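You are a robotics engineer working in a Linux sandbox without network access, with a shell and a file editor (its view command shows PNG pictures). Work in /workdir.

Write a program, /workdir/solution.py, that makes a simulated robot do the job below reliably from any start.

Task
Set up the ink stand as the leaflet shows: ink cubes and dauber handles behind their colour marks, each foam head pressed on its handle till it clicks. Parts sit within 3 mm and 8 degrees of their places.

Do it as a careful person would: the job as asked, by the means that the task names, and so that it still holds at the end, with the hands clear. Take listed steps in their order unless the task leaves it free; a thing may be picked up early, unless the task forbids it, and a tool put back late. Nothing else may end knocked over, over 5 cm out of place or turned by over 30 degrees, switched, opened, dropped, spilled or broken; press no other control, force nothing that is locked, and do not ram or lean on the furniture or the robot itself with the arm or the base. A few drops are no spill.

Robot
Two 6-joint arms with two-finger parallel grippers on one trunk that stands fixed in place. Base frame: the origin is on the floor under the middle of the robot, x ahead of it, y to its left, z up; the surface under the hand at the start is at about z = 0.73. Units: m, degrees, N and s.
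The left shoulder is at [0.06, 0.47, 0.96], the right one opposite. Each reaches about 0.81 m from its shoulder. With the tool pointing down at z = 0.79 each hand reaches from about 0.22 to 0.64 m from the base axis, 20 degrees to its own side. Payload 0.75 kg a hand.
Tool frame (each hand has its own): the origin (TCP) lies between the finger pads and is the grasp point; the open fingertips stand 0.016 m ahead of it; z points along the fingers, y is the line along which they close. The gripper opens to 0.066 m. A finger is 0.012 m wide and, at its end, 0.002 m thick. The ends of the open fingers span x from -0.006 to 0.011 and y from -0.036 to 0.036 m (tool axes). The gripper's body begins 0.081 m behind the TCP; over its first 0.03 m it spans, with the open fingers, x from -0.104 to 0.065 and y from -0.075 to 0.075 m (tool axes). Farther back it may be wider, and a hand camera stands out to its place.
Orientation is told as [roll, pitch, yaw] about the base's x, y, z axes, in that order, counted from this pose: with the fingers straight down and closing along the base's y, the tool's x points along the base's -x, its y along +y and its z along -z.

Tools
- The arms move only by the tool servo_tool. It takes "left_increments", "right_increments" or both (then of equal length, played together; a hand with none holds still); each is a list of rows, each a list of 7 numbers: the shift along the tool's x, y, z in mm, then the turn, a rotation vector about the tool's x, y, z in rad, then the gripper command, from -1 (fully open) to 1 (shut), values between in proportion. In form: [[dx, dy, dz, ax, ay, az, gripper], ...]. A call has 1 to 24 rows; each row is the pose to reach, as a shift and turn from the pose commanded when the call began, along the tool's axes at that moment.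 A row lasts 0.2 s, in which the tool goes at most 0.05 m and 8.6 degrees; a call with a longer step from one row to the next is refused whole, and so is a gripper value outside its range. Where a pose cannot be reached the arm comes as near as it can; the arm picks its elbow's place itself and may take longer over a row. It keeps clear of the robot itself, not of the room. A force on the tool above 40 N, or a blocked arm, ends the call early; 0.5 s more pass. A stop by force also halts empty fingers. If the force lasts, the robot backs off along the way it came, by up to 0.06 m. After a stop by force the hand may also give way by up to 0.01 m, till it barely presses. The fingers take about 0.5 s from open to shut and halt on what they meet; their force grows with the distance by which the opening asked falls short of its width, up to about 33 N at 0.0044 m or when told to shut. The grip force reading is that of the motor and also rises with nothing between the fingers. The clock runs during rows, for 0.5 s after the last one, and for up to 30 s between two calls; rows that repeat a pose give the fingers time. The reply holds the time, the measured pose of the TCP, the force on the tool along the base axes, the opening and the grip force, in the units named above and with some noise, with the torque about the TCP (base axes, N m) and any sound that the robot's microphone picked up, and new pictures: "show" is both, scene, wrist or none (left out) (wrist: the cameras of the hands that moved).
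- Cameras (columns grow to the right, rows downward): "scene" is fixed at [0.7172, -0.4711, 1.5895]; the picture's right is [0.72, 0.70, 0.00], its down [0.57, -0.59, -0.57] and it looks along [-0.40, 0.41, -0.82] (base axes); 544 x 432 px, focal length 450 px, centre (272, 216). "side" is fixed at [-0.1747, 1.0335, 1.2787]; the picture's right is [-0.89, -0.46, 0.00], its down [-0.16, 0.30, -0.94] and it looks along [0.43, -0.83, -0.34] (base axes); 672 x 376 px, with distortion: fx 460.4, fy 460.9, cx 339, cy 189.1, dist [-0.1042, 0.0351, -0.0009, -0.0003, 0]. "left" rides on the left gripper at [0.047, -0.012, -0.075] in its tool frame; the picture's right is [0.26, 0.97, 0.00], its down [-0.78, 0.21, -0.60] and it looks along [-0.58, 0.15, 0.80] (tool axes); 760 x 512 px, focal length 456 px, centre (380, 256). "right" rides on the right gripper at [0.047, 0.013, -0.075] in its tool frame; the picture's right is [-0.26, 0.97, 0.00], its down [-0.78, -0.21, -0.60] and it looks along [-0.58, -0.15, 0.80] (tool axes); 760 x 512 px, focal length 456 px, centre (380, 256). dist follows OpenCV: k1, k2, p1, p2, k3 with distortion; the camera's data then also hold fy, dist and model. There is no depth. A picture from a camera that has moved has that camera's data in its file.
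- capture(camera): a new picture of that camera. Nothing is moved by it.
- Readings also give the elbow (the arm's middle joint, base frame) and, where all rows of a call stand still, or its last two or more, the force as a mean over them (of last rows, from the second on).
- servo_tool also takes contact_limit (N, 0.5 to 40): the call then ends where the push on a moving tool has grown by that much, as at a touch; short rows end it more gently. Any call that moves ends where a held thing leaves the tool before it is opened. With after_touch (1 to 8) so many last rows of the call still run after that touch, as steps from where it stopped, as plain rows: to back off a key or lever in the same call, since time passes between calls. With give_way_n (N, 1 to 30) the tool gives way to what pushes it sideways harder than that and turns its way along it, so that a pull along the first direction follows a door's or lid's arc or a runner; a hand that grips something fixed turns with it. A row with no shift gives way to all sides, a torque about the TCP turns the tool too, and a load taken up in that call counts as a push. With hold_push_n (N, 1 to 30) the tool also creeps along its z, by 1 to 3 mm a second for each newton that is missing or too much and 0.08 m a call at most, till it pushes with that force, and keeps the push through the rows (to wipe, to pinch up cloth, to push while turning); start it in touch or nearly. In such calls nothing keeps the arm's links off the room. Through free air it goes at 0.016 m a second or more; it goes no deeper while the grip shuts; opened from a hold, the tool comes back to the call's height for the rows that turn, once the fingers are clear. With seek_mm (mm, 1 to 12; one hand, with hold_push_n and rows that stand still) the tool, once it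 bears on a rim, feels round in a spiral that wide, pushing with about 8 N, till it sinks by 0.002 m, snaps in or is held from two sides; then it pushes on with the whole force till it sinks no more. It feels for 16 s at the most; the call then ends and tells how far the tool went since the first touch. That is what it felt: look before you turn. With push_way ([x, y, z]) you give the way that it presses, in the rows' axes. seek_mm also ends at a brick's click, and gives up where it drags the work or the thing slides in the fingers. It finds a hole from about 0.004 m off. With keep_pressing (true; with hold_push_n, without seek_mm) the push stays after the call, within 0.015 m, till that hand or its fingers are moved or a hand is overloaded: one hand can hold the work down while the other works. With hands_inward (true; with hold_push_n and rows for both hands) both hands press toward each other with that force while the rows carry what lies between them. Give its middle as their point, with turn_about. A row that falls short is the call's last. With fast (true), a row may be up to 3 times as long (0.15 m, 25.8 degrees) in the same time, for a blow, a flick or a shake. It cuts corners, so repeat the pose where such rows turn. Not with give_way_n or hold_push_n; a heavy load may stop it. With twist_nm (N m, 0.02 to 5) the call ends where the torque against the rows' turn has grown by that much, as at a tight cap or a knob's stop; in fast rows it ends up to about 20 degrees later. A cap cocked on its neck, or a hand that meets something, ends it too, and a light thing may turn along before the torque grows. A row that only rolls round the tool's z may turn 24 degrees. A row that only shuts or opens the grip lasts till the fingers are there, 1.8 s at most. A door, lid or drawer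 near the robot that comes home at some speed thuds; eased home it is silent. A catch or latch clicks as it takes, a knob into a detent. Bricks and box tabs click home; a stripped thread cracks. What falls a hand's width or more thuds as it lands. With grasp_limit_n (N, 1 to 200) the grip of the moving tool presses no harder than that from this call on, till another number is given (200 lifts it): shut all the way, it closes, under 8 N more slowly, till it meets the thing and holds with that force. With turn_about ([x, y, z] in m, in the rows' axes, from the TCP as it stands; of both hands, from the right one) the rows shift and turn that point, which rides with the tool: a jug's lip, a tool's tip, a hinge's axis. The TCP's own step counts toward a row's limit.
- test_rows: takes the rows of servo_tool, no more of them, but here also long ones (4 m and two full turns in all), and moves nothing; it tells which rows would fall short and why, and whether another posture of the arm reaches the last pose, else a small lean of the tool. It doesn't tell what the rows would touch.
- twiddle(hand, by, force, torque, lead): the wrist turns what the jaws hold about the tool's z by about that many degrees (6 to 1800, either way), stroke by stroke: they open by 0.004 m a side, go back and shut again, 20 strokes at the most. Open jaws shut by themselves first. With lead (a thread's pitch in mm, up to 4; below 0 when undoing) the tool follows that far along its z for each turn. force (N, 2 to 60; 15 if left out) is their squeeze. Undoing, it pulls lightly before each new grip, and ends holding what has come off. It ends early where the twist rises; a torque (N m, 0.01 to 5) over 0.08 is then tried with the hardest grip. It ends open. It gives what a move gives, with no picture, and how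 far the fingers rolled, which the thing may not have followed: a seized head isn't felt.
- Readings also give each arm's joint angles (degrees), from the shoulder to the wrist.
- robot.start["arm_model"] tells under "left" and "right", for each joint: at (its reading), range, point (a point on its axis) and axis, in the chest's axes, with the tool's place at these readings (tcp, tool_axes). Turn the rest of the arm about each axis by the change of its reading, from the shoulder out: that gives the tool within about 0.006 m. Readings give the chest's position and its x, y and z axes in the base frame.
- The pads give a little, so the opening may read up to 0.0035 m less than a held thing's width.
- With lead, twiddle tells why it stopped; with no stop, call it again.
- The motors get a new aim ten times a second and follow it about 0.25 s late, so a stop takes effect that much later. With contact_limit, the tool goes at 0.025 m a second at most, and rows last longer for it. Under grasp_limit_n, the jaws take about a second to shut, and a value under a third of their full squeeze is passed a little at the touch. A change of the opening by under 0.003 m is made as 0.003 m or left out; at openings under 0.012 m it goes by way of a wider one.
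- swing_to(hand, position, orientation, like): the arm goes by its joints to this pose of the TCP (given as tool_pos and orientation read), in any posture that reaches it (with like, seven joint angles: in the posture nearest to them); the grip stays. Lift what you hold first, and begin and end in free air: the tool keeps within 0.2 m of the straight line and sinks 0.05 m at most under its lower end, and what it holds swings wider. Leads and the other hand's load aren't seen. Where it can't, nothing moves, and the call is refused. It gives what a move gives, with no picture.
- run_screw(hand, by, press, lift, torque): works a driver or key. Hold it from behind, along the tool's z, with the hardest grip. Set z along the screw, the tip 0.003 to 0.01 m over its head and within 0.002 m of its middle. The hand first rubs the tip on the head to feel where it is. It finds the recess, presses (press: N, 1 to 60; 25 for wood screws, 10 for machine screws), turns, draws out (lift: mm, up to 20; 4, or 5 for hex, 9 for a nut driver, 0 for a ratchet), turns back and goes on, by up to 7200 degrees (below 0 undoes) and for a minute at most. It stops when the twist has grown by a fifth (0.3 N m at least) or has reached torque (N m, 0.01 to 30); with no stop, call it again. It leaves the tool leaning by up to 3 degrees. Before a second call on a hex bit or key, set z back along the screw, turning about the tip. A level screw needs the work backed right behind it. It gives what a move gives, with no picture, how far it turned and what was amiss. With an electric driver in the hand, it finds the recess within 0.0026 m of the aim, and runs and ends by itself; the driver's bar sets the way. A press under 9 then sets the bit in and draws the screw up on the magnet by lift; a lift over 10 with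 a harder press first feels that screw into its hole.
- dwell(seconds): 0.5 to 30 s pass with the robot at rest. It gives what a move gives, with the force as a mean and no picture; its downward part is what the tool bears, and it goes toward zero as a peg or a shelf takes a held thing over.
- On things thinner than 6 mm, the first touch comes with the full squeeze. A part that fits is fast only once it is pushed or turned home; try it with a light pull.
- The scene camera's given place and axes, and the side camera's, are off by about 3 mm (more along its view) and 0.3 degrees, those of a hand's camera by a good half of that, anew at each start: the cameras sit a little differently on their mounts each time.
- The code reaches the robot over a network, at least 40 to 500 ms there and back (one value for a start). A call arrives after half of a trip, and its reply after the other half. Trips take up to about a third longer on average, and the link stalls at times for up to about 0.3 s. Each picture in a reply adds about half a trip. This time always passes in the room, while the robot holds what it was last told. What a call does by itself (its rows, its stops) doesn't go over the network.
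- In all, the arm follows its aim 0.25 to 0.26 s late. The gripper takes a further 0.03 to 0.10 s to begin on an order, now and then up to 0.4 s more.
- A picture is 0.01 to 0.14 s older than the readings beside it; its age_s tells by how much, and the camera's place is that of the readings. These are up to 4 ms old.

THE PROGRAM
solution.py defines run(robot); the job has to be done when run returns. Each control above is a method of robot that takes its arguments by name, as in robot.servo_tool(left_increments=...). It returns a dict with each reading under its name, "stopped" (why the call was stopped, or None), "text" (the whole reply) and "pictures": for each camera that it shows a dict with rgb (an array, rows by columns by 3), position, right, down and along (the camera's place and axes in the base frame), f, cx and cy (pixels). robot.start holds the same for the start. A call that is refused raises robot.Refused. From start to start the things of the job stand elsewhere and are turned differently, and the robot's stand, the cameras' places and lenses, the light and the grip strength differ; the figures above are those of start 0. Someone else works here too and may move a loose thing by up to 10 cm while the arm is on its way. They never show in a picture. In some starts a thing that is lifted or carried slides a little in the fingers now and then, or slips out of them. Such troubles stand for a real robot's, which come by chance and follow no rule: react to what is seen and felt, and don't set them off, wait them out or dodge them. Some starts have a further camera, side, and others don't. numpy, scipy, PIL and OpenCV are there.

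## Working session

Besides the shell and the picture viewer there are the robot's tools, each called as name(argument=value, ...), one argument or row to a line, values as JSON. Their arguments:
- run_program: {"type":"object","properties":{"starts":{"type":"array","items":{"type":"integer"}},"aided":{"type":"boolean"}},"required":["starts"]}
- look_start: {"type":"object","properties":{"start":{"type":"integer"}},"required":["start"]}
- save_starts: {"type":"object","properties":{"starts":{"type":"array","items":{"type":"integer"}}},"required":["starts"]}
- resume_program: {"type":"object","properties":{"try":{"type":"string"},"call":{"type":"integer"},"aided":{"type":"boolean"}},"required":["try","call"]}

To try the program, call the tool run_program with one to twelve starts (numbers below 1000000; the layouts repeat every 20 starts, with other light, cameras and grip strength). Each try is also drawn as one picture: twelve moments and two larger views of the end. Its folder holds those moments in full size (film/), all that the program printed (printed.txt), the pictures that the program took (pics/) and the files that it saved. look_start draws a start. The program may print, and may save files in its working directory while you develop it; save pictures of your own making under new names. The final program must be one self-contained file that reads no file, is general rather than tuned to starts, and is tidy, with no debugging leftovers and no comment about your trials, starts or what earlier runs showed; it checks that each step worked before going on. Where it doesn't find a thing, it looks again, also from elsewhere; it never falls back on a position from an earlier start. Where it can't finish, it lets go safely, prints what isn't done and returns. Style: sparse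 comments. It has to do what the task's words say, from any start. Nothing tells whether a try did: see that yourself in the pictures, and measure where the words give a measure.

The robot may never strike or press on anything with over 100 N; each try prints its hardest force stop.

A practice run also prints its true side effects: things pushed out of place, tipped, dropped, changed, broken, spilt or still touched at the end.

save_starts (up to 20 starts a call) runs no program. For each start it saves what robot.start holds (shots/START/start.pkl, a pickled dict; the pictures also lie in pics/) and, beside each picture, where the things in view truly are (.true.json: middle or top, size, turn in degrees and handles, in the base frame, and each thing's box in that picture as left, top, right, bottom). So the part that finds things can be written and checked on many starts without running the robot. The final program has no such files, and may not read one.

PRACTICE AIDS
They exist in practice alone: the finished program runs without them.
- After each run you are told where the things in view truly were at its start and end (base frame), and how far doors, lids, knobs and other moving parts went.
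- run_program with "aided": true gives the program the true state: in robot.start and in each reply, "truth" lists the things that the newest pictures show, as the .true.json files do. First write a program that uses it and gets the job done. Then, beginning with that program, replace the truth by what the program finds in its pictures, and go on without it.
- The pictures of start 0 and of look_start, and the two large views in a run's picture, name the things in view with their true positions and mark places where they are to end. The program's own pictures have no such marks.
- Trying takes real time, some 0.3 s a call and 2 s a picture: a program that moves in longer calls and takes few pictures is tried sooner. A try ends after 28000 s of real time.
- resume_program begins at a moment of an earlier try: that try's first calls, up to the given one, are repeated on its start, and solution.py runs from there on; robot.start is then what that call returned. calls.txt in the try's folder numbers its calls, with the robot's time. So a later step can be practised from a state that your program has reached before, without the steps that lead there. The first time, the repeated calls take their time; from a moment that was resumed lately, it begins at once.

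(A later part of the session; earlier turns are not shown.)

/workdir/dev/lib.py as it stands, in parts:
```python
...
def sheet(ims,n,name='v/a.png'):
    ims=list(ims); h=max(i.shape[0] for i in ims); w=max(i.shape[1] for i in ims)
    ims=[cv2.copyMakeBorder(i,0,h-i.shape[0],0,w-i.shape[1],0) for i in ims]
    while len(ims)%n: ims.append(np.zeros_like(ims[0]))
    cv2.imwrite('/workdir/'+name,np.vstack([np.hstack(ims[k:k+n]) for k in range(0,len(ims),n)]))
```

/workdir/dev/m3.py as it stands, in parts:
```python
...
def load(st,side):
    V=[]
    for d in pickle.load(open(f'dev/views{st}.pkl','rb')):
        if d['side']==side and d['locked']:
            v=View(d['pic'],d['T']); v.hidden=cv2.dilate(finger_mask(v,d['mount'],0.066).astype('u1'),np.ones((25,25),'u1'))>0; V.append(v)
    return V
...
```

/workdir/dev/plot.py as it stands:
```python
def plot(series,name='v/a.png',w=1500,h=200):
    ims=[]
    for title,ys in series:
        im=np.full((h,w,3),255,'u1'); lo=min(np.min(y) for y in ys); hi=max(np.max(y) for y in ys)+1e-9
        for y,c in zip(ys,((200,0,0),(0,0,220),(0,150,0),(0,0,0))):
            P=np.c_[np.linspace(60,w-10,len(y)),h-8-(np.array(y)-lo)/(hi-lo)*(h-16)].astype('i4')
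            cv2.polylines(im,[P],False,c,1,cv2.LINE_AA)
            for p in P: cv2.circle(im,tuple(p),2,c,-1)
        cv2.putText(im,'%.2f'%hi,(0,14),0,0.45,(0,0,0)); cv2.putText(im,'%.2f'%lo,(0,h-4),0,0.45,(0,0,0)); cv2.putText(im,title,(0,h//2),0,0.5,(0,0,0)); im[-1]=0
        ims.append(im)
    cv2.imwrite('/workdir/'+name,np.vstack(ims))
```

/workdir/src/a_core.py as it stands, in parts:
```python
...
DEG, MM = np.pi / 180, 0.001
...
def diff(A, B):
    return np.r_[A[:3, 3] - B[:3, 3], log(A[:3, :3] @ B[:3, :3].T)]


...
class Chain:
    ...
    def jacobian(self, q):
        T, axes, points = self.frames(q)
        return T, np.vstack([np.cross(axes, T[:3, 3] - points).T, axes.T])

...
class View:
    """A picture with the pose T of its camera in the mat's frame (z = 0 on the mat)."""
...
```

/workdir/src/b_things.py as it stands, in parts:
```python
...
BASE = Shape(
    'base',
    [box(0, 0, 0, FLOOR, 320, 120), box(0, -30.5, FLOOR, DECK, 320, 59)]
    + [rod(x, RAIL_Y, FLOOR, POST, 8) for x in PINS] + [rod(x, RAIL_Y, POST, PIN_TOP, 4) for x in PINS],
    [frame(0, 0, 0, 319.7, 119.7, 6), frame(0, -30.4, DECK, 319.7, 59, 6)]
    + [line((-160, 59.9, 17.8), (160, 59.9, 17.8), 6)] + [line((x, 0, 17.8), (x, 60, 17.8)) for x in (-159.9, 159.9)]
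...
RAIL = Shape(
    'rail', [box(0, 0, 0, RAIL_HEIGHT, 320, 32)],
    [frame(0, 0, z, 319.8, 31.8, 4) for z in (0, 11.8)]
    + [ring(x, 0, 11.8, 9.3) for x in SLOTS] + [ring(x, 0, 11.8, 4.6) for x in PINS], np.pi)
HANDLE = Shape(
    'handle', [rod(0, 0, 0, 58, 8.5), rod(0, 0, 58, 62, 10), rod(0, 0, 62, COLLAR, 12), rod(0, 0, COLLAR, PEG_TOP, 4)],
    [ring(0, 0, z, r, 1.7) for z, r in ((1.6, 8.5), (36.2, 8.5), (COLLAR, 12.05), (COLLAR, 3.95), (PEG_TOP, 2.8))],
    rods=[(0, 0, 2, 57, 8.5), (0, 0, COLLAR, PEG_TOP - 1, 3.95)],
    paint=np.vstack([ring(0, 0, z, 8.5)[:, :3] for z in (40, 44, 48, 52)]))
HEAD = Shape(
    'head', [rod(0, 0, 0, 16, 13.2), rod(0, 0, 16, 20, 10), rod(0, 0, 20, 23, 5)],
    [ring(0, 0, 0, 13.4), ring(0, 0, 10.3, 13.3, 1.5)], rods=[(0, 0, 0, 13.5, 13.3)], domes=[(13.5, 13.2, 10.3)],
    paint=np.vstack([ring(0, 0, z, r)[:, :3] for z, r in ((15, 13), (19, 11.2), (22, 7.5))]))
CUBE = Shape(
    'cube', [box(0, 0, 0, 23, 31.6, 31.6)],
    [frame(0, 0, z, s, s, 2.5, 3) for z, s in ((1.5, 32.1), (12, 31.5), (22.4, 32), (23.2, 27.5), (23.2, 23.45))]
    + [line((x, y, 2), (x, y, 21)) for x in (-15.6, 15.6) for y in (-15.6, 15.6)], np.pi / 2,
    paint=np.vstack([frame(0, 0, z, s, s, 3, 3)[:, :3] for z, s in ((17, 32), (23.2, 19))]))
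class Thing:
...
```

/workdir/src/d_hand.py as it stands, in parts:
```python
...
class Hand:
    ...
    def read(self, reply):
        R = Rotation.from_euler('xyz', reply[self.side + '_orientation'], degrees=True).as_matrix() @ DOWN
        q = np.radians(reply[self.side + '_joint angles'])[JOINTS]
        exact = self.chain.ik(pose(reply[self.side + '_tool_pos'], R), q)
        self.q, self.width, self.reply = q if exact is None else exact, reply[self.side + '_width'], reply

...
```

run_program(
  starts=[6],
)

```text
start 6: the program ran to its end; ended at 458 s after 433 calls; force stops 0; side effects: none; picture: runs/013_start6/film.png
truly, at the start (base frame, m): ink stand base middle [0.48, -0.02, 0.765], turned -90.0 degrees; dauber rail middle [0.345, -0.02, 0.745], turned -90.0 degrees; ink cube middle [0.329, 0.256, 0.75], turned -83.0 degrees; dauber handle middle [0.432, 0.188, 0.775], turned -90.0 degrees; ink cube middle [0.524, 0.319, 0.75], turned -83.0 degrees; dauber handle middle [0.53, 0.256, 0.775], turned -90.0 degrees; ink cube middle [0.339, 0.321, 0.75], turned -95.0 degrees; dauber handle middle [0.343, 0.189, 0.775], turned -90.0 degrees; ink cube middle [0.429, -0.298, 0.75], turned -82.0 degrees; dauber handle middle [0.521, -0.362, 0.775], turned -90.0 degrees; ink cube middle [0.531, -0.295, 0.75], turned -103.0 degrees; dauber handle middle [0.336, -0.292, 0.775], turned -90.0 degrees; ink cube middle [0.338, -0.359, 0.75], turned -95.0 degrees; dauber handle middle [0.429, -0.359, 0.775], turned -90.0 degrees; foam head middle [0.531, 0.187, 0.751], turned -90.0 degrees; foam head middle [0.424, 0.255, 0.751], turned -90.0 degrees
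truly, at the end (base frame, m): ink stand base middle [0.48, -0.02, 0.765], turned -90.0 degrees; dauber rail middle [0.345, -0.02, 0.745], turned -90.0 degrees; ink cube middle [0.329, 0.256, 0.75], turned -83.0 degrees; dauber handle middle [0.432, 0.188, 0.775], turned -90.0 degrees; ink cube middle [0.524, 0.319, 0.75], turned -83.0 degrees; dauber handle middle [0.53, 0.256, 0.775], turned -90.0 degrees; ink cube middle [0.339, 0.321, 0.75], turned -95.0 degrees; dauber handle middle [0.343, 0.189, 0.775], turned -90.0 degrees; ink cube middle [0.429, -0.298, 0.75], turned -82.0 degrees; dauber handle middle [0.521, -0.362, 0.775], turned -90.0 degrees; ink cube middle [0.531, -0.295, 0.75], turned -103.0 degrees; dauber handle middle [0.336, -0.292, 0.775], turned -90.0 degrees; ink cube middle [0.338, -0.359, 0.75], turned -95.0 degrees; dauber handle middle [0.429, -0.359, 0.775], turned -90.0 degrees; foam head middle [0.531, 0.187, 0.751], turned -90.0 degrees; foam head middle [0.424, 0.255, 0.751], turned -90.0 degrees
```

```bash
cd /workdir && cat > dev/p6.py <<'EOF'
exec(open('dev/lib.py').read()); exec(open('dev/plot.py').read())
L=pickle.load(open(sys.argv[1],'rb')); np.set_printoptions(precision=2)
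for name in ('far','mid','near'):
    for var in range(3):
        E=np.array([l[4] for l in L if l[0]==name and l[1]==var]).reshape(4,10,3)*1e3
        W=np.array([l[7] for l in L if l[0]==name and l[1]==var]).reshape(4,10,3)/DEG
        print(name,var,'rms k3-7',np.sqrt((E[:,3:8]**2).mean((0,1))),'k8-9',np.sqrt((E[:,8:]**2).mean((0,1))),'rot',np.sqrt((W[:,3:8]**2).mean((0,1))), 'drot', np.diff(W[:,3:8],axis=1).std((0,1)))
E=np.array([l[4] for l in L])*1e3; S=np.array([l[5] for l in L])*1e3; W=np.array([l[7] for l in L])/DEG
plot([(n,[E[:,i],S[:,i]]) for i,n in enumerate(('rad','tan','z'))]+[('rot',list(W.T))],w=2000,h=250)
EOF
python dev/p6.py runs/013_start6/log.pkl
```

```text
far 0 rms k3-7 [0.9  0.58 2.92] k8-9 [1.54 0.41 6.  ] rot [0.16 0.46 0.16] drot [0.03 0.22 0.03]
far 1 rms k3-7 [1.02 0.45 3.24] k8-9 [1.16 0.41 5.25] rot [0.23 0.28 0.16] drot [0.04 0.31 0.04]
far 2 rms k3-7 [0.93 0.53 3.39] k8-9 [1.97 0.53 6.36] rot [0.18 0.43 0.09] drot [0.03 0.22 0.02]
mid 0 rms k3-7 [0.92 0.44 1.25] k8-9 [1.29 0.5  2.1 ] rot [0.2  0.51 0.07] drot [0.03 0.12 0.  ]
mid 1 rms k3-7 [0.93 0.67 1.82] k8-9 [1.28 0.43 2.09] rot [0.11 0.52 0.06] drot [0.04 0.19 0.06]
mid 2 rms k3-7 [0.93 0.8  2.43] k8-9 [1.93 0.57 4.99] rot [0.1  0.38 0.1 ] drot [0.04 0.14 0.02]
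near 0 rms k3-7 [1.1  0.53 0.96] k8-9 [0.61 0.55 1.11] rot [0.12 0.58 0.17] drot [0.02 0.14 0.02]
near 1 rms k3-7 [1.71 0.43 1.26] k8-9 [0.74 0.39 0.57] rot [0.15 0.56 0.1 ] drot [0.05 0.16 0.04]
near 2 rms k3-7 [1.37 0.69 0.72] k8-9 [0.75 0.53 0.77] rot [0.06 0.49 0.04] drot [0.04 0.14 0.04]
```

```bash
cd /workdir && cat > dev/p7.py <<'EOF'
exec(open('dev/lib.py').read()); exec(open('dev/plot.py').read())
L=pickle.load(open(sys.argv[1],'rb')); np.set_printoptions(precision=2,floatmode='fixed',sign=' ')
for name,var,rep in (('far',0,1),('far',0,2),('mid',0,1),('near',0,1),('near',0,2)):
    R=[l for l in L if l[:3]==(name,var,rep)]
    print(name, R[0][8]/DEG)
    for a,l in zip(R,R[1:]):
        print(l[3],'err',l[4][[0,2]]*1e3,'step',l[5][[0,2]]*1e3,'moved',l[6][[0,2]]*1e3,'daim',((l[9]-a[9])/DEG)[[1,2,4]],'dq',((l[8]-a[8])/DEG)[[1,2,4]],'q-aim',((l[8]-l[9])/DEG)[[1,2,4]])
EOF
python dev/p7.py runs/013_start6/log.pkl
```

```text
far [42.83 53.77 37.75  1.88 72.84 -7.70]
1 err [ 0.27 -7.00] step [-1.94 -2.10] moved [-2.16 -8.20] daim [-0.72  1.78 -1.05] dq [-0.06  1.60 -1.03] q-aim [ 1.54 -1.30  0.68]
2 err [-0.28 -6.00] step [-0.22  1.50] moved [-0.56 -1.00] daim [-0.12 -0.07  0.18] dq [ 0.06  0.04  0.10] q-aim [ 1.72 -1.20  0.60]
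3 err [-0.50 -2.80] step [ 0.23  1.00] moved [-0.22  1.20] daim [ 0.07 -0.32  0.25] dq [ 0.02 -0.28  0.36] q-aim [ 1.67 -1.16  0.72]
4 err [-0.29 -0.60] step [ 0.40 -0.60] moved [ 0.21  0.20] daim [ 0.16 -0.19  0.03] dq [-0.05  0.07 -0.12] q-aim [ 1.46 -0.90  0.56]
5 err [ 0.24  1.50] step [ 0.23 -1.70] moved [ 0.52  0.10] daim [ 0.11  0.11 -0.22] dq [-0.06  0.14 -0.28] q-aim [ 1.28 -0.87  0.51]
6 err [-1.11 -2.70] step [-0.19 -2.75] moved [-1.35 -6.20] daim [-0.02  0.56 -0.54] dq [ 0.03  1.08 -0.80] q-aim [ 1.33 -0.35  0.25]
7 err [-1.04 -0.70] step [ 0.89 -0.65] moved [ 0.07  0.00] daim [ 0.35 -0.55  0.20] dq [ 0.03 -0.05  0.02] q-aim [ 1.00  0.16  0.08]
8 err [ 0.52  7.90] step [ 0.83 -7.65] moved [ 1.56  0.60] daim [ 0.50  0.51 -1.01] dq [-0.06  0.09 -0.54] q-aim [ 0.44 -0.26  0.54]
9 err [ 1.72  7.90] step [ -0.41 -11.95] moved [ 1.20 -8.00] daim [ 0.23  1.85 -2.08] dq [-0.04  1.71 -2.28] q-aim [ 0.18 -0.40  0.34]
far [42.99 53.37 37.65  1.76 74.23 -7.31]
1 err [ 1.71 -0.20] step [-1.09 -3.95] moved [ 0.35 -5.10] daim [-0.37  1.45 -1.09] dq [-0.09  1.18 -1.30] q-aim [ 0.86 -1.63  0.97]
2 err [ 0.44 -3.50] step [-1.37 -1.90] moved [-1.26 -5.30] daim [-0.47  1.27 -0.80] dq [ 0.13  0.69 -0.41] q-aim [ 1.47 -2.21  1.36]
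3 err [ 0.44 -1.80] step [-0.36 -0.25] moved [-0.00 -0.30] daim [-0.13  0.29 -0.16] dq [ 0.01  0.05 -0.05] q-aim [ 1.60 -2.45  1.47]
4 err [-1.27 -5.50] step [-0.36 -1.10] moved [-1.71 -5.70] daim [-0.10  0.41 -0.30] dq [-0.02  1.07 -0.65] q-aim [ 1.68 -1.79  1.12]
5 err [-1.63 -3.40] step [ 1.02  0.75] moved [-0.36  0.10] daim [ 0.35 -0.82  0.46] dq [-0.01 -0.01  0.12] q-aim [ 1.31 -0.98  0.78]
6 err [-0.21  2.30] step [ 1.30 -0.30] moved [ 1.41  3.70] daim [ 0.49 -0.89  0.39] dq [-0.06 -0.53  0.19] q-aim [ 0.76 -0.63  0.58]
7 err [-0.00  4.90] step [ 0.17 -3.15] moved [ 0.21  0.60] daim [ 0.14  0.34 -0.48] dq [-0.06  0.02 -0.06] q-aim [ 0.56 -0.95  1.00]
8 err [ 2.19  8.00] step [  0.00 -10.45] moved [ 2.19 -4.90] daim [ 0.31  1.41 -1.72] dq [ 0.19  0.67 -1.47] q-aim [ 0.45 -1.68  1.24]
9 err [-1.56 -2.50] step [ -1.75 -12.00] moved [ -3.74 -18.50] daim [-0.12  2.54 -2.42] dq [-0.07  3.59 -3.03] q-aim [ 0.50 -0.63  0.63]
mid [41.42 40.02 61.85  0.04 78.49 -8.64]
1 err [ 0.92 -1.30] step [-1.36 -2.55] moved [-0.78 -3.40] daim [-0.18  0.82 -0.65] dq [ 0.07  0.54 -0.51] q-aim [ 0.44 -1.36  0.96]
2 err [ 0.13 -1.30] step [-0.74 -1.35] moved [-0.79 -2.00] daim [-0.09  0.44 -0.34] dq [ 0.00  0.39 -0.29] q-aim [ 0.53 -1.41  1.01]
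3 err [-0.54 -1.40] step [-0.10 -1.35] moved [-0.67 -2.10] daim [ 0.05  0.17 -0.22] dq [-0.04  0.49 -0.45] q-aim [ 0.44 -1.09  0.79]
4 err [-1.73 -2.00] step [ 0.43 -1.30] moved [-1.19 -2.60] daim [ 0.17 -0.05 -0.12] dq [ 0.03  0.46 -0.29] q-aim [ 0.30 -0.58  0.61]
5 err [-1.73 -0.10] step [ 1.38 -1.00] moved [-0.00 -0.10] daim [ 0.37 -0.48  0.11] dq [ 0.01  0.01 -0.02] q-aim [-0.07 -0.09  0.49]
6 err [-0.74 -0.70] step [ 1.38 -1.95] moved [ 0.99 -2.60] daim [ 0.43 -0.40 -0.03] dq [ 0.45 -0.31 -0.04] q-aim [-0.05 -0.00  0.48]
7 err [-0.60  1.10] step [ 0.59 -1.65] moved [ 0.14 -0.20] daim [ 0.23 -0.10 -0.13] dq [ 0.04 -0.04 -0.00] q-aim [-0.24  0.06  0.61]
8 err [ 1.24  0.40] step [ 0.48 -8.55] moved [ 1.84 -8.70] daim [ 0.62  0.54 -1.17] dq [ 0.94 -0.00 -0.93] q-aim [ 0.08 -0.49  0.84]
9 err [ 1.80  2.70] step [-0.99 -8.20] moved [ 0.56 -5.70] daim [ 0.31  1.07 -1.37] dq [ 0.09  0.96 -1.54] q-aim [-0.14 -0.60  0.67]
near [ 31.67   2.80 121.28  -0.21  56.76 -18.16]
1 err [-1.93 -1.40] step [ 2.04 -2.00] moved [ 0.62 -2.40] daim [ 0.56 -0.27 -0.29] dq [ 0.43 -0.00 -0.33] q-aim [-0.33  0.02  0.40]
2 err [-1.90 -1.80] step [ 1.54 -1.30] moved [ 0.03 -2.40] daim [ 0.40 -0.23 -0.17] dq [ 0.41  0.03 -0.21] q-aim [-0.32  0.27  0.37]
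3 err [-1.38 -1.40] step [ 1.52 -1.10] moved [ 0.52 -1.60] daim [ 0.37 -0.24 -0.13] dq [ 0.32 -0.05 -0.18] q-aim [-0.37  0.46  0.32]
4 err [-0.37 -0.90] step [ 1.10 -1.30] moved [ 1.01 -1.50] daim [ 0.33 -0.13 -0.19] dq [ 0.34 -0.10 -0.24] q-aim [-0.37  0.50  0.28]
5 err [ 0.40 -0.30] step [ 0.30 -1.55] moved [ 0.77 -1.40] daim [ 0.23  0.06 -0.29] dq [ 0.29 -0.06 -0.23] q-aim [-0.30  0.38  0.33]
6 err [ 2.60  1.50] step [-0.32 -1.85] moved [ 2.19 -0.20] daim [ 0.16  0.22 -0.38] dq [ 0.14 -0.15 -0.40] q-aim [-0.32  0.02  0.31]
7 err [ 2.60  2.40] step [-2.08 -2.75] moved [ 0.00 -1.10] daim [-0.01  0.66 -0.66] dq [-0.12  0.42 -0.74] q-aim [-0.44 -0.23  0.22]
8 err [ 1.09  2.30] step [-2.08 -9.20] moved [-1.51 -8.10] daim [ 0.80  1.13 -1.92] dq [ 0.73  0.94 -1.67] q-aim [-0.50 -0.41  0.47]
9 err [-0.76  2.00] step [-0.87 -9.15] moved [-1.85 -8.30] daim [ 1.04  0.81 -1.85] dq [ 0.70  1.06 -1.86] q-aim [-0.85 -0.16  0.47]
near [ 34.00   2.77 121.21  -0.12  56.35 -15.88]
1 err [ 2.36  1.60] step [-0.93 -2.20] moved [ 1.19  0.20] daim [ 0.09  0.39 -0.48] dq [-0.01 -0.04 -0.27] q-aim [-0.36  0.28  0.07]
2 err [ 3.77  3.50] step [-1.89 -2.80] moved [ 1.41 -0.10] daim [ 0.00  0.64 -0.65] dq [ 0.01  0.01 -0.43] q-aim [-0.35 -0.35  0.29]
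3 err [ 0.97  1.40] step [-3.02 -3.75] moved [-2.80 -4.10] daim [-0.06  0.96 -0.90] dq [ 0.00  0.95 -0.95] q-aim [-0.29 -0.36  0.23]
4 err [-0.11  1.40] step [-0.78 -2.70] moved [-1.08 -2.00] daim [ 0.19  0.39 -0.58] dq [-0.00  0.47 -0.56] q-aim [-0.48 -0.27  0.24]
5 err [-0.25  0.80] step [ 0.09 -2.70] moved [-0.14 -2.60] daim [ 0.34  0.20 -0.53] dq [ 0.28  0.24 -0.52] q-aim [-0.54 -0.23  0.25]
6 err [ 0.25 -0.50] step [ 0.20 -2.40] moved [ 0.50 -3.30] daim [ 0.32  0.14 -0.47] dq [ 0.53  0.08 -0.52] q-aim [-0.33 -0.29  0.20]
7 err [ 0.67 -0.20] step [-0.20 -1.75] moved [ 0.42 -1.70] daim [ 0.18  0.18 -0.36] dq [ 0.22  0.12 -0.43] q-aim [-0.30 -0.35  0.13]
8 err [-0.47  0.20] step [-0.53 -7.90] moved [-1.14 -7.60] daim [ 0.91  0.69 -1.60] dq [ 0.76  0.82 -1.57] q-aim [-0.45 -0.23  0.16]
9 err [-0.16  0.10] step [ 0.38 -8.10] moved [ 0.30 -8.10] daim [ 1.12  0.47 -1.59] dq [ 1.09  0.50 -1.59] q-aim [-0.47 -0.19  0.15]
```

```bash
cd /workdir && cat > dev/sh.py <<'EOF'
# sheet of overlay pictures: sh.py run n calls...
exec(open('dev/lib.py').read())
d=glob.glob('runs/'+sys.argv[1]+'*')[0]
sheet([cv2.imread(f'{d}/o{int(k):04d}.jpg') for k in sys.argv[3:]],int(sys.argv[2]))
EOF
python dev/sh.py 012 2 44 72 277 281 300 353
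```

```text
(no output)
```

View /workdir/v/a.png

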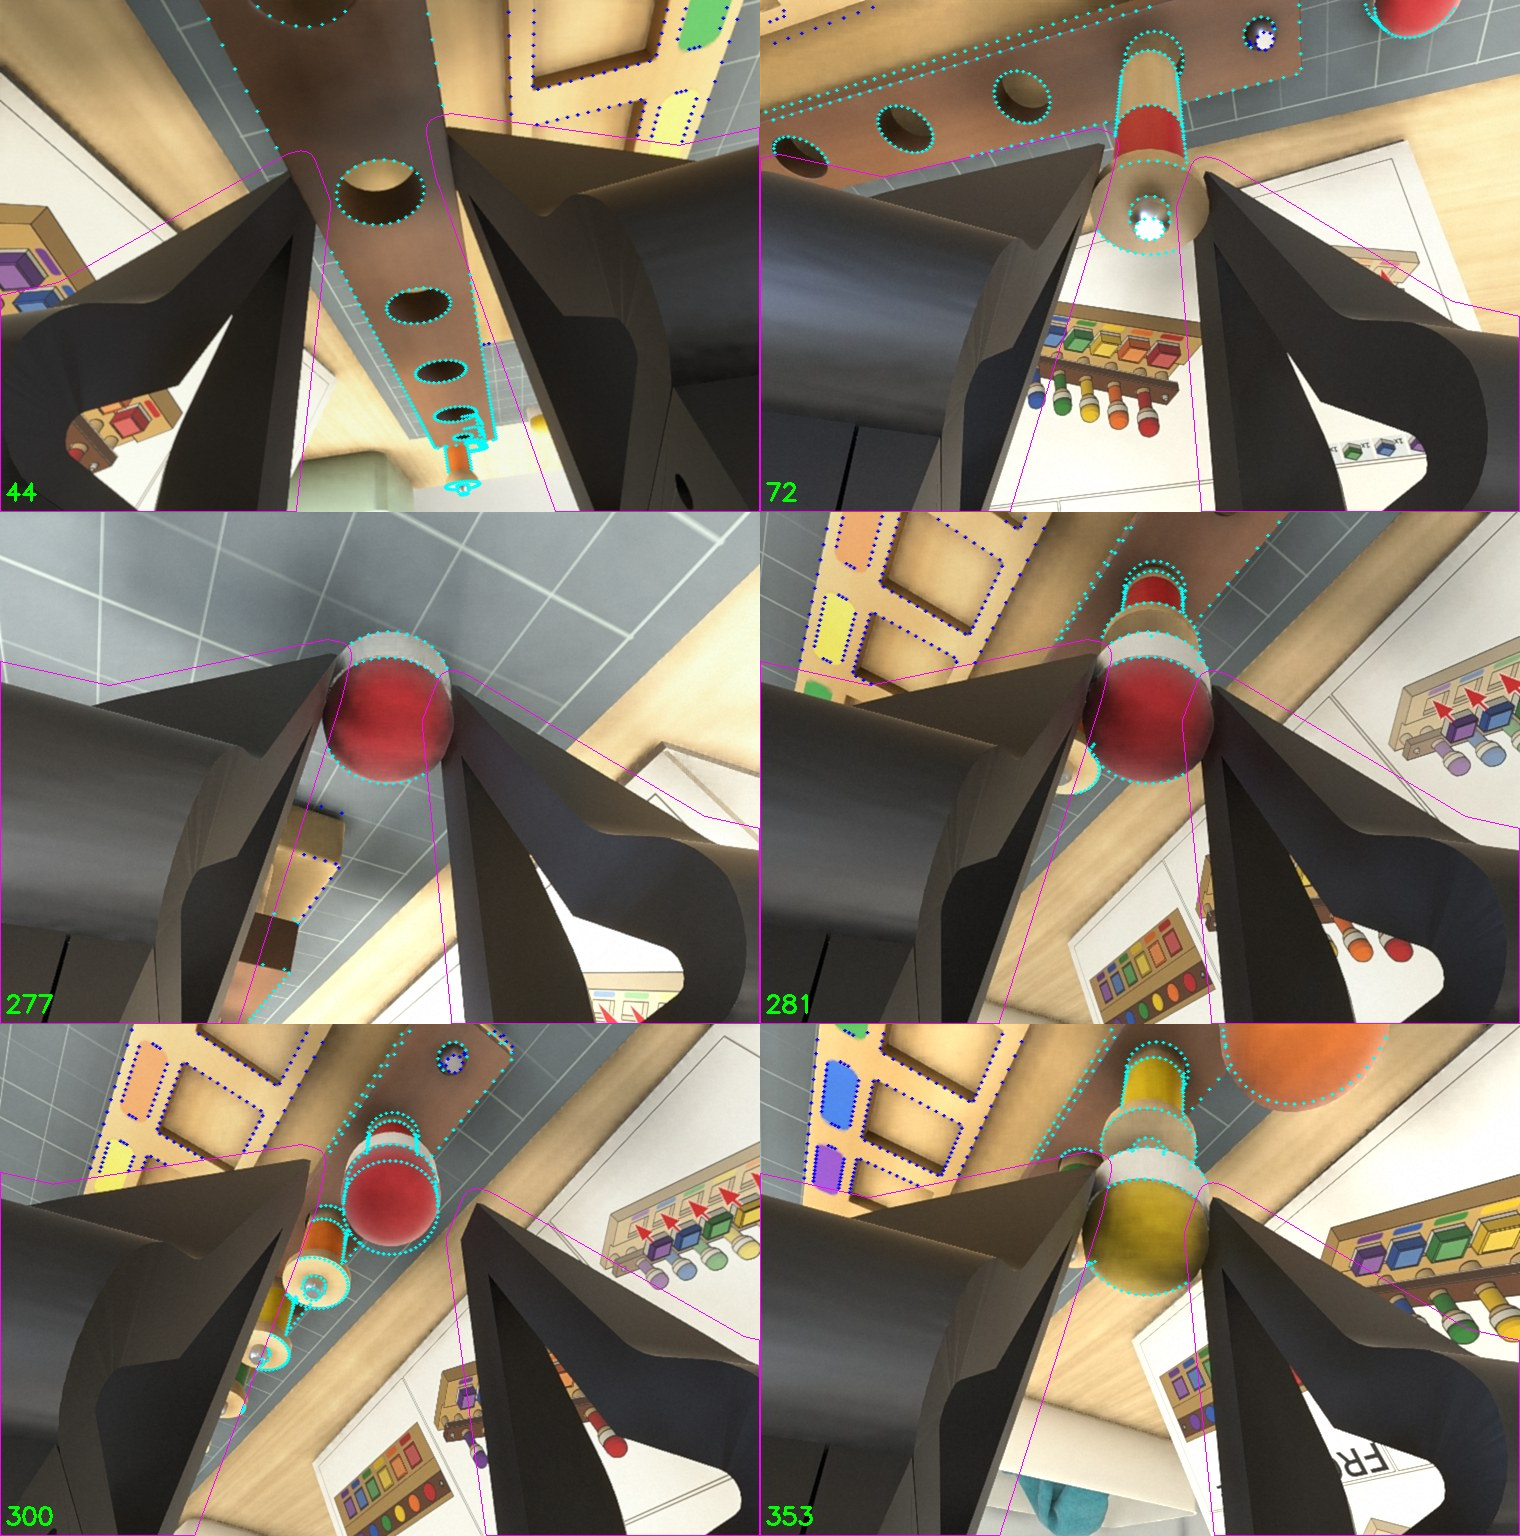

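```bash
cd /workdir && cat dev/dims.py && cat >> dev/lib.py <<'EOF'
SHAPES={s.name:s for s in (BASE,RAIL,HANDLE,HEAD,CUBE)}
def trace(*a): pass
def show(*a): pass
def mm(x): return np.round(np.asarray(x)*1e3,1)
def deg(x): return np.round(np.asarray(x)/DEG,1)
def shot(run,k):
    d=pickle.load(open(glob.glob(f'/workdir/runs/{run}*')[0]+f'/o{k:04d}.pkl','rb'))
    v=View(dict(rgb=cv2.imdecode(d['png'],1),f=d['f'],cx=d['centre'][0]+.5,cy=d['centre'][1]+.5),d['T'])
    v.hidden=np.unpackbits(d['hidden']).reshape(v.hidden.shape)>0; v.q,v.side,v.locked=d['q'],d['side'],True
    things=[]
    for n,T,c,s in d['things']: t=Thing(SHAPES[n],T,c); t.seated=s; things.append(t)
    return v,things
def moves(path):
    f=open(path,'rb'); out=[]
    while True:
        try: out.append(pickle.load(f))
        except EOFError: return out
EOF
cat > dev/p8.py <<'EOF'
exec(open('dev/lib.py').read())
start=pickle.load(open('shots/6/start.pkl','rb'))
for path in sys.argv[1:]:
  for side in ('left','right'):
    ch=Chain(start,side); M=[m for m in moves(path) if m[1]==side and len(m[3])>1 or (m[1]==side and np.abs(m[3][-1]-m[2]).max()>0.5*DEG)]
    G=[];D=[];E=[];X=[]
    for m in M:
        T,J=ch.jacobian(m[5]); back=-0.08*T[:3,2]
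        G.append(J[2]+np.cross(J[3:].T,back)[:,2]); path_=np.vstack([m[2],m[3]]); D.append(path_[-1]-path_[max(0,len(path_)-3)]); E.append(m[5]-m[4]); X.append(1/np.tan(m[5][2]/2))
    G,D,E,X=map(np.array,(G,D,E,X)); print(path,side,len(M))
    for j in range(6):
        ok=np.abs(D[:,j])>0.25*DEG; s=np.sign(D[ok,j]); A=np.c_[np.ones(ok.sum()),G[ok,j],-s,-s*np.abs(G[ok,j])]
        if j in (0,5): A=A[:,[0,2]]
        w=np.ones(len(A))
        for _ in range(5):
            b=np.linalg.lstsq(A*w[:,None],E[ok,j]/DEG*w,rcond=None)[0]; r=E[ok,j]/DEG-A@b; w=1/np.sqrt(1+(r/0.4)**2)
        print('  j',j,ok.sum(),b,'res %.2f'%r.std(),'G',np.round([G[:,j].min(),G[:,j].max()],2))
EOF
python dev/p8.py runs/012_start6/moves.pkl
```

```text
def fit_dims(make,p,groups,reaches=(8,6,5,4,3,3,2,2,2,2),free=(0,1,5)):
    """groups: list of (thing, views, others)"""
    names=list(p); x=np.array([p[k] for k in names],float); n=len(x)
    for reach in reaches:
        sh=make(**dict(zip(names,x))); alt=[make(**dict(zip(names,x+1e-4*e))) for e in np.eye(n)]
        H=np.eye(n+6*len(groups))*1e-2; b=np.zeros(len(H)); tot=[]
        for gi,(t,V,others) in enumerate(groups):
            t.shape=sh; o=n+6*gi
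            H[o:o+6,o:o+6]+=np.diag([1 if k in free else 1e14 for k in range(6)])
            for v in V:
                eye=apply(inv(t.T),v.eye); P,D=sh.outline(eye); ok=in_sight(v,apply(t.T,P),{t,*others})
                A=[a.outline(eye)[0] for a in alt]
                if ok.sum()<5 or any(len(a)!=len(P) for a in A): continue
                W,uv,nn,gain=edge_geometry(v,t.T,P[ok],D[ok]); e,s=edge_offsets(v,uv,nn,reach)
                J=np.zeros((len(e),len(H)))
                for k,a in enumerate(A): J[:,k]=(((a[ok]-P[ok])@t.T[:3,:3].T)*gain).sum(1)/1e-4
                J[:,o:o+6]=np.c_[gain,np.cross(W-t.T[:3,3],gain)]
                w=s*robust(e,0.7*reach); H+=(J*w[:,None]).T@J; b+=J.T@(w*e); tot.append(s*robust(e,2.0))
        d=np.linalg.solve(H+np.diag([3.]*n+[0]*(len(H)-n)),b); x+=d[:n]
        for gi,(t,V,o) in enumerate(groups): t.T=nudged(t.T,d[n+6*gi:n+6*gi+6])
    sd=np.sqrt(np.diag(np.linalg.inv(H)))
    print(sh.name,'q=%.2f'%np.concatenate(tot+[[0]]).mean(),' '.join(f'{k}={v:.2f}({s:.2f})' for k,v,s in zip(names,x,sd)))
def mk_base(ry=36,px=148,post=36,pr=8,pinr=4,top=53,topr=2.5,py=-24,pw=34,pl=34,my=-51,mw=11,ml=33,deck=25,floor=18,step=-1,pitch=46,W=120,L=320):
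    S=pitch*(np.arange(6)-2.5); PN=(-px,px); dw=step+W/2
    return Shape('base',[box(0,0,0,floor,L,W),box(0,step-dw/2,floor,deck,L,dw)]+[rod(x,ry,floor,post,pr) for x in PN]+[rod(x,ry,post,top,pinr) for x in PN],
    [frame(0,0,0,L,W,6.1),frame(0,step-dw/2,deck,L,dw,6.1),line((-160,W/2,floor),(160,W/2,floor),6)]+[line((x,0,floor),(x,60,floor)) for x in (-L/2,L/2)]
    +[frame(x,py,deck,pl,pw,3.1) for x in S]+[frame(x,my,deck,ml,mw,3.1,4) for x in S]+[ring(x,ry,z,pr) for x in PN for z in (post,floor)]+[ring(x,ry,top,topr,1.5) for x in PN],
    rods=[(x,ry,post,top-2,pinr) for x in PN]+[(x,ry,floor,post,pr) for x in PN])
def mk_rail(h=12,W=32,L=320,r=9.25,r2=4.65,px=148,pitch=46):
    return Shape('rail',[box(0,0,0,h,L,W)],[frame(0,0,z,L,W,4.1) for z in (0,h)]+[ring(x,0,h,r) for x in pitch*(np.arange(6)-2.5)]+[ring(x,0,h,r2) for x in (-px,px)])
def mk_handle(r=8.25,r0=8.25,z0=0.,band=37,b2=57,r2=9,col=65,cr=12,pr=4,top=71.5,tr=3):
    return Shape('handle',[rod(0,0,1,58,r),rod(0,0,58,62,10),rod(0,0,62,col,cr),rod(0,0,col,top,pr)],
    [ring(0,0,z0,r0),ring(0,0,band,r),ring(0,0,b2,r2),ring(0,0,col,cr,1.5),ring(0,0,col,pr,1.5),ring(0,0,top,tr,1.5)],rods=[(0,0,2,56,r),(0,0,col,top-1,pr)])
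def mk_head(R=13.5,r=13,cup=10,dz=13,dr=13,dh=10.5):
    return Shape('head',[rod(0,0,0,cup,R),rod(0,0,cup,16,dr-0.5),rod(0,0,16,20,9),rod(0,0,20,23,5)],[ring(0,0,0,R),ring(0,0,cup,r,1.5)],rods=[(0,0,0,9,R)],domes=[(dz,dr,dh)])
def mk_cube(s0=30,z0=0.,s1=32,z1=11,s2=31,z2=22.5,h=23,fo=28,fi=23,sl=32):
    return Shape('cube',[box(0,0,1,h-1,31.5,31.5)],[frame(0,0,z,s,s,2.6,3) for z,s in ((z0,s0),(z1,s1),(z2,s2),(h,fo),(h,fi))]+[line((x*sl/2,y*sl/2,12),(x*sl/2,y*sl/2,21)) for x in (-1,1) for y in (-1,1)])
def defaults(f): 
    import inspect; return {k:v.default for k,v in inspect.signature(f).parameters.items()}
runs/012_start6/moves.pkl left 95
  j 0 26 [-0.046  0.116] res 0.21 G [0. 0.]
  j 1 68 [-1.181 -3.653  0.306  1.273] res 0.30 G [-0.63 -0.25]
  j 2 88 [ 1.342  5.711  0.677 -0.717] res 0.55 G [-0.34 -0.2 ]
  j 3 48 [  0.598 -19.463   0.132  -0.742] res 0.47 G [-0.02  0.03]
  j 4 86 [  0.161  -2.931   0.496 -11.69 ] res 0.44 G [-0.05  0.03]
  j 5 58 [-0.191  0.323] res 0.51 G [-0.  0.]
runs/012_start6/moves.pkl right 94
  j 0 25 [-0.008  0.069] res 0.20 G [0. 0.]
  j 1 65 [-1.122 -4.205  0.399  1.155] res 0.32 G [-0.61 -0.24]
  j 2 85 [ 2.583 11.458  0.944 -1.318] res 0.69 G [-0.33 -0.2 ]
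  j 3 21 [ 0.54  -2.587  0.227  5.844] res 0.23 G [-0.02  0.04]
  j 4 85 [ 0.517 -0.281  0.307 -1.154] res 0.51 G [-0.03  0.04]
  j 5 39 [-0.134  0.12 ] res 0.35 G [-0.  0.]
```

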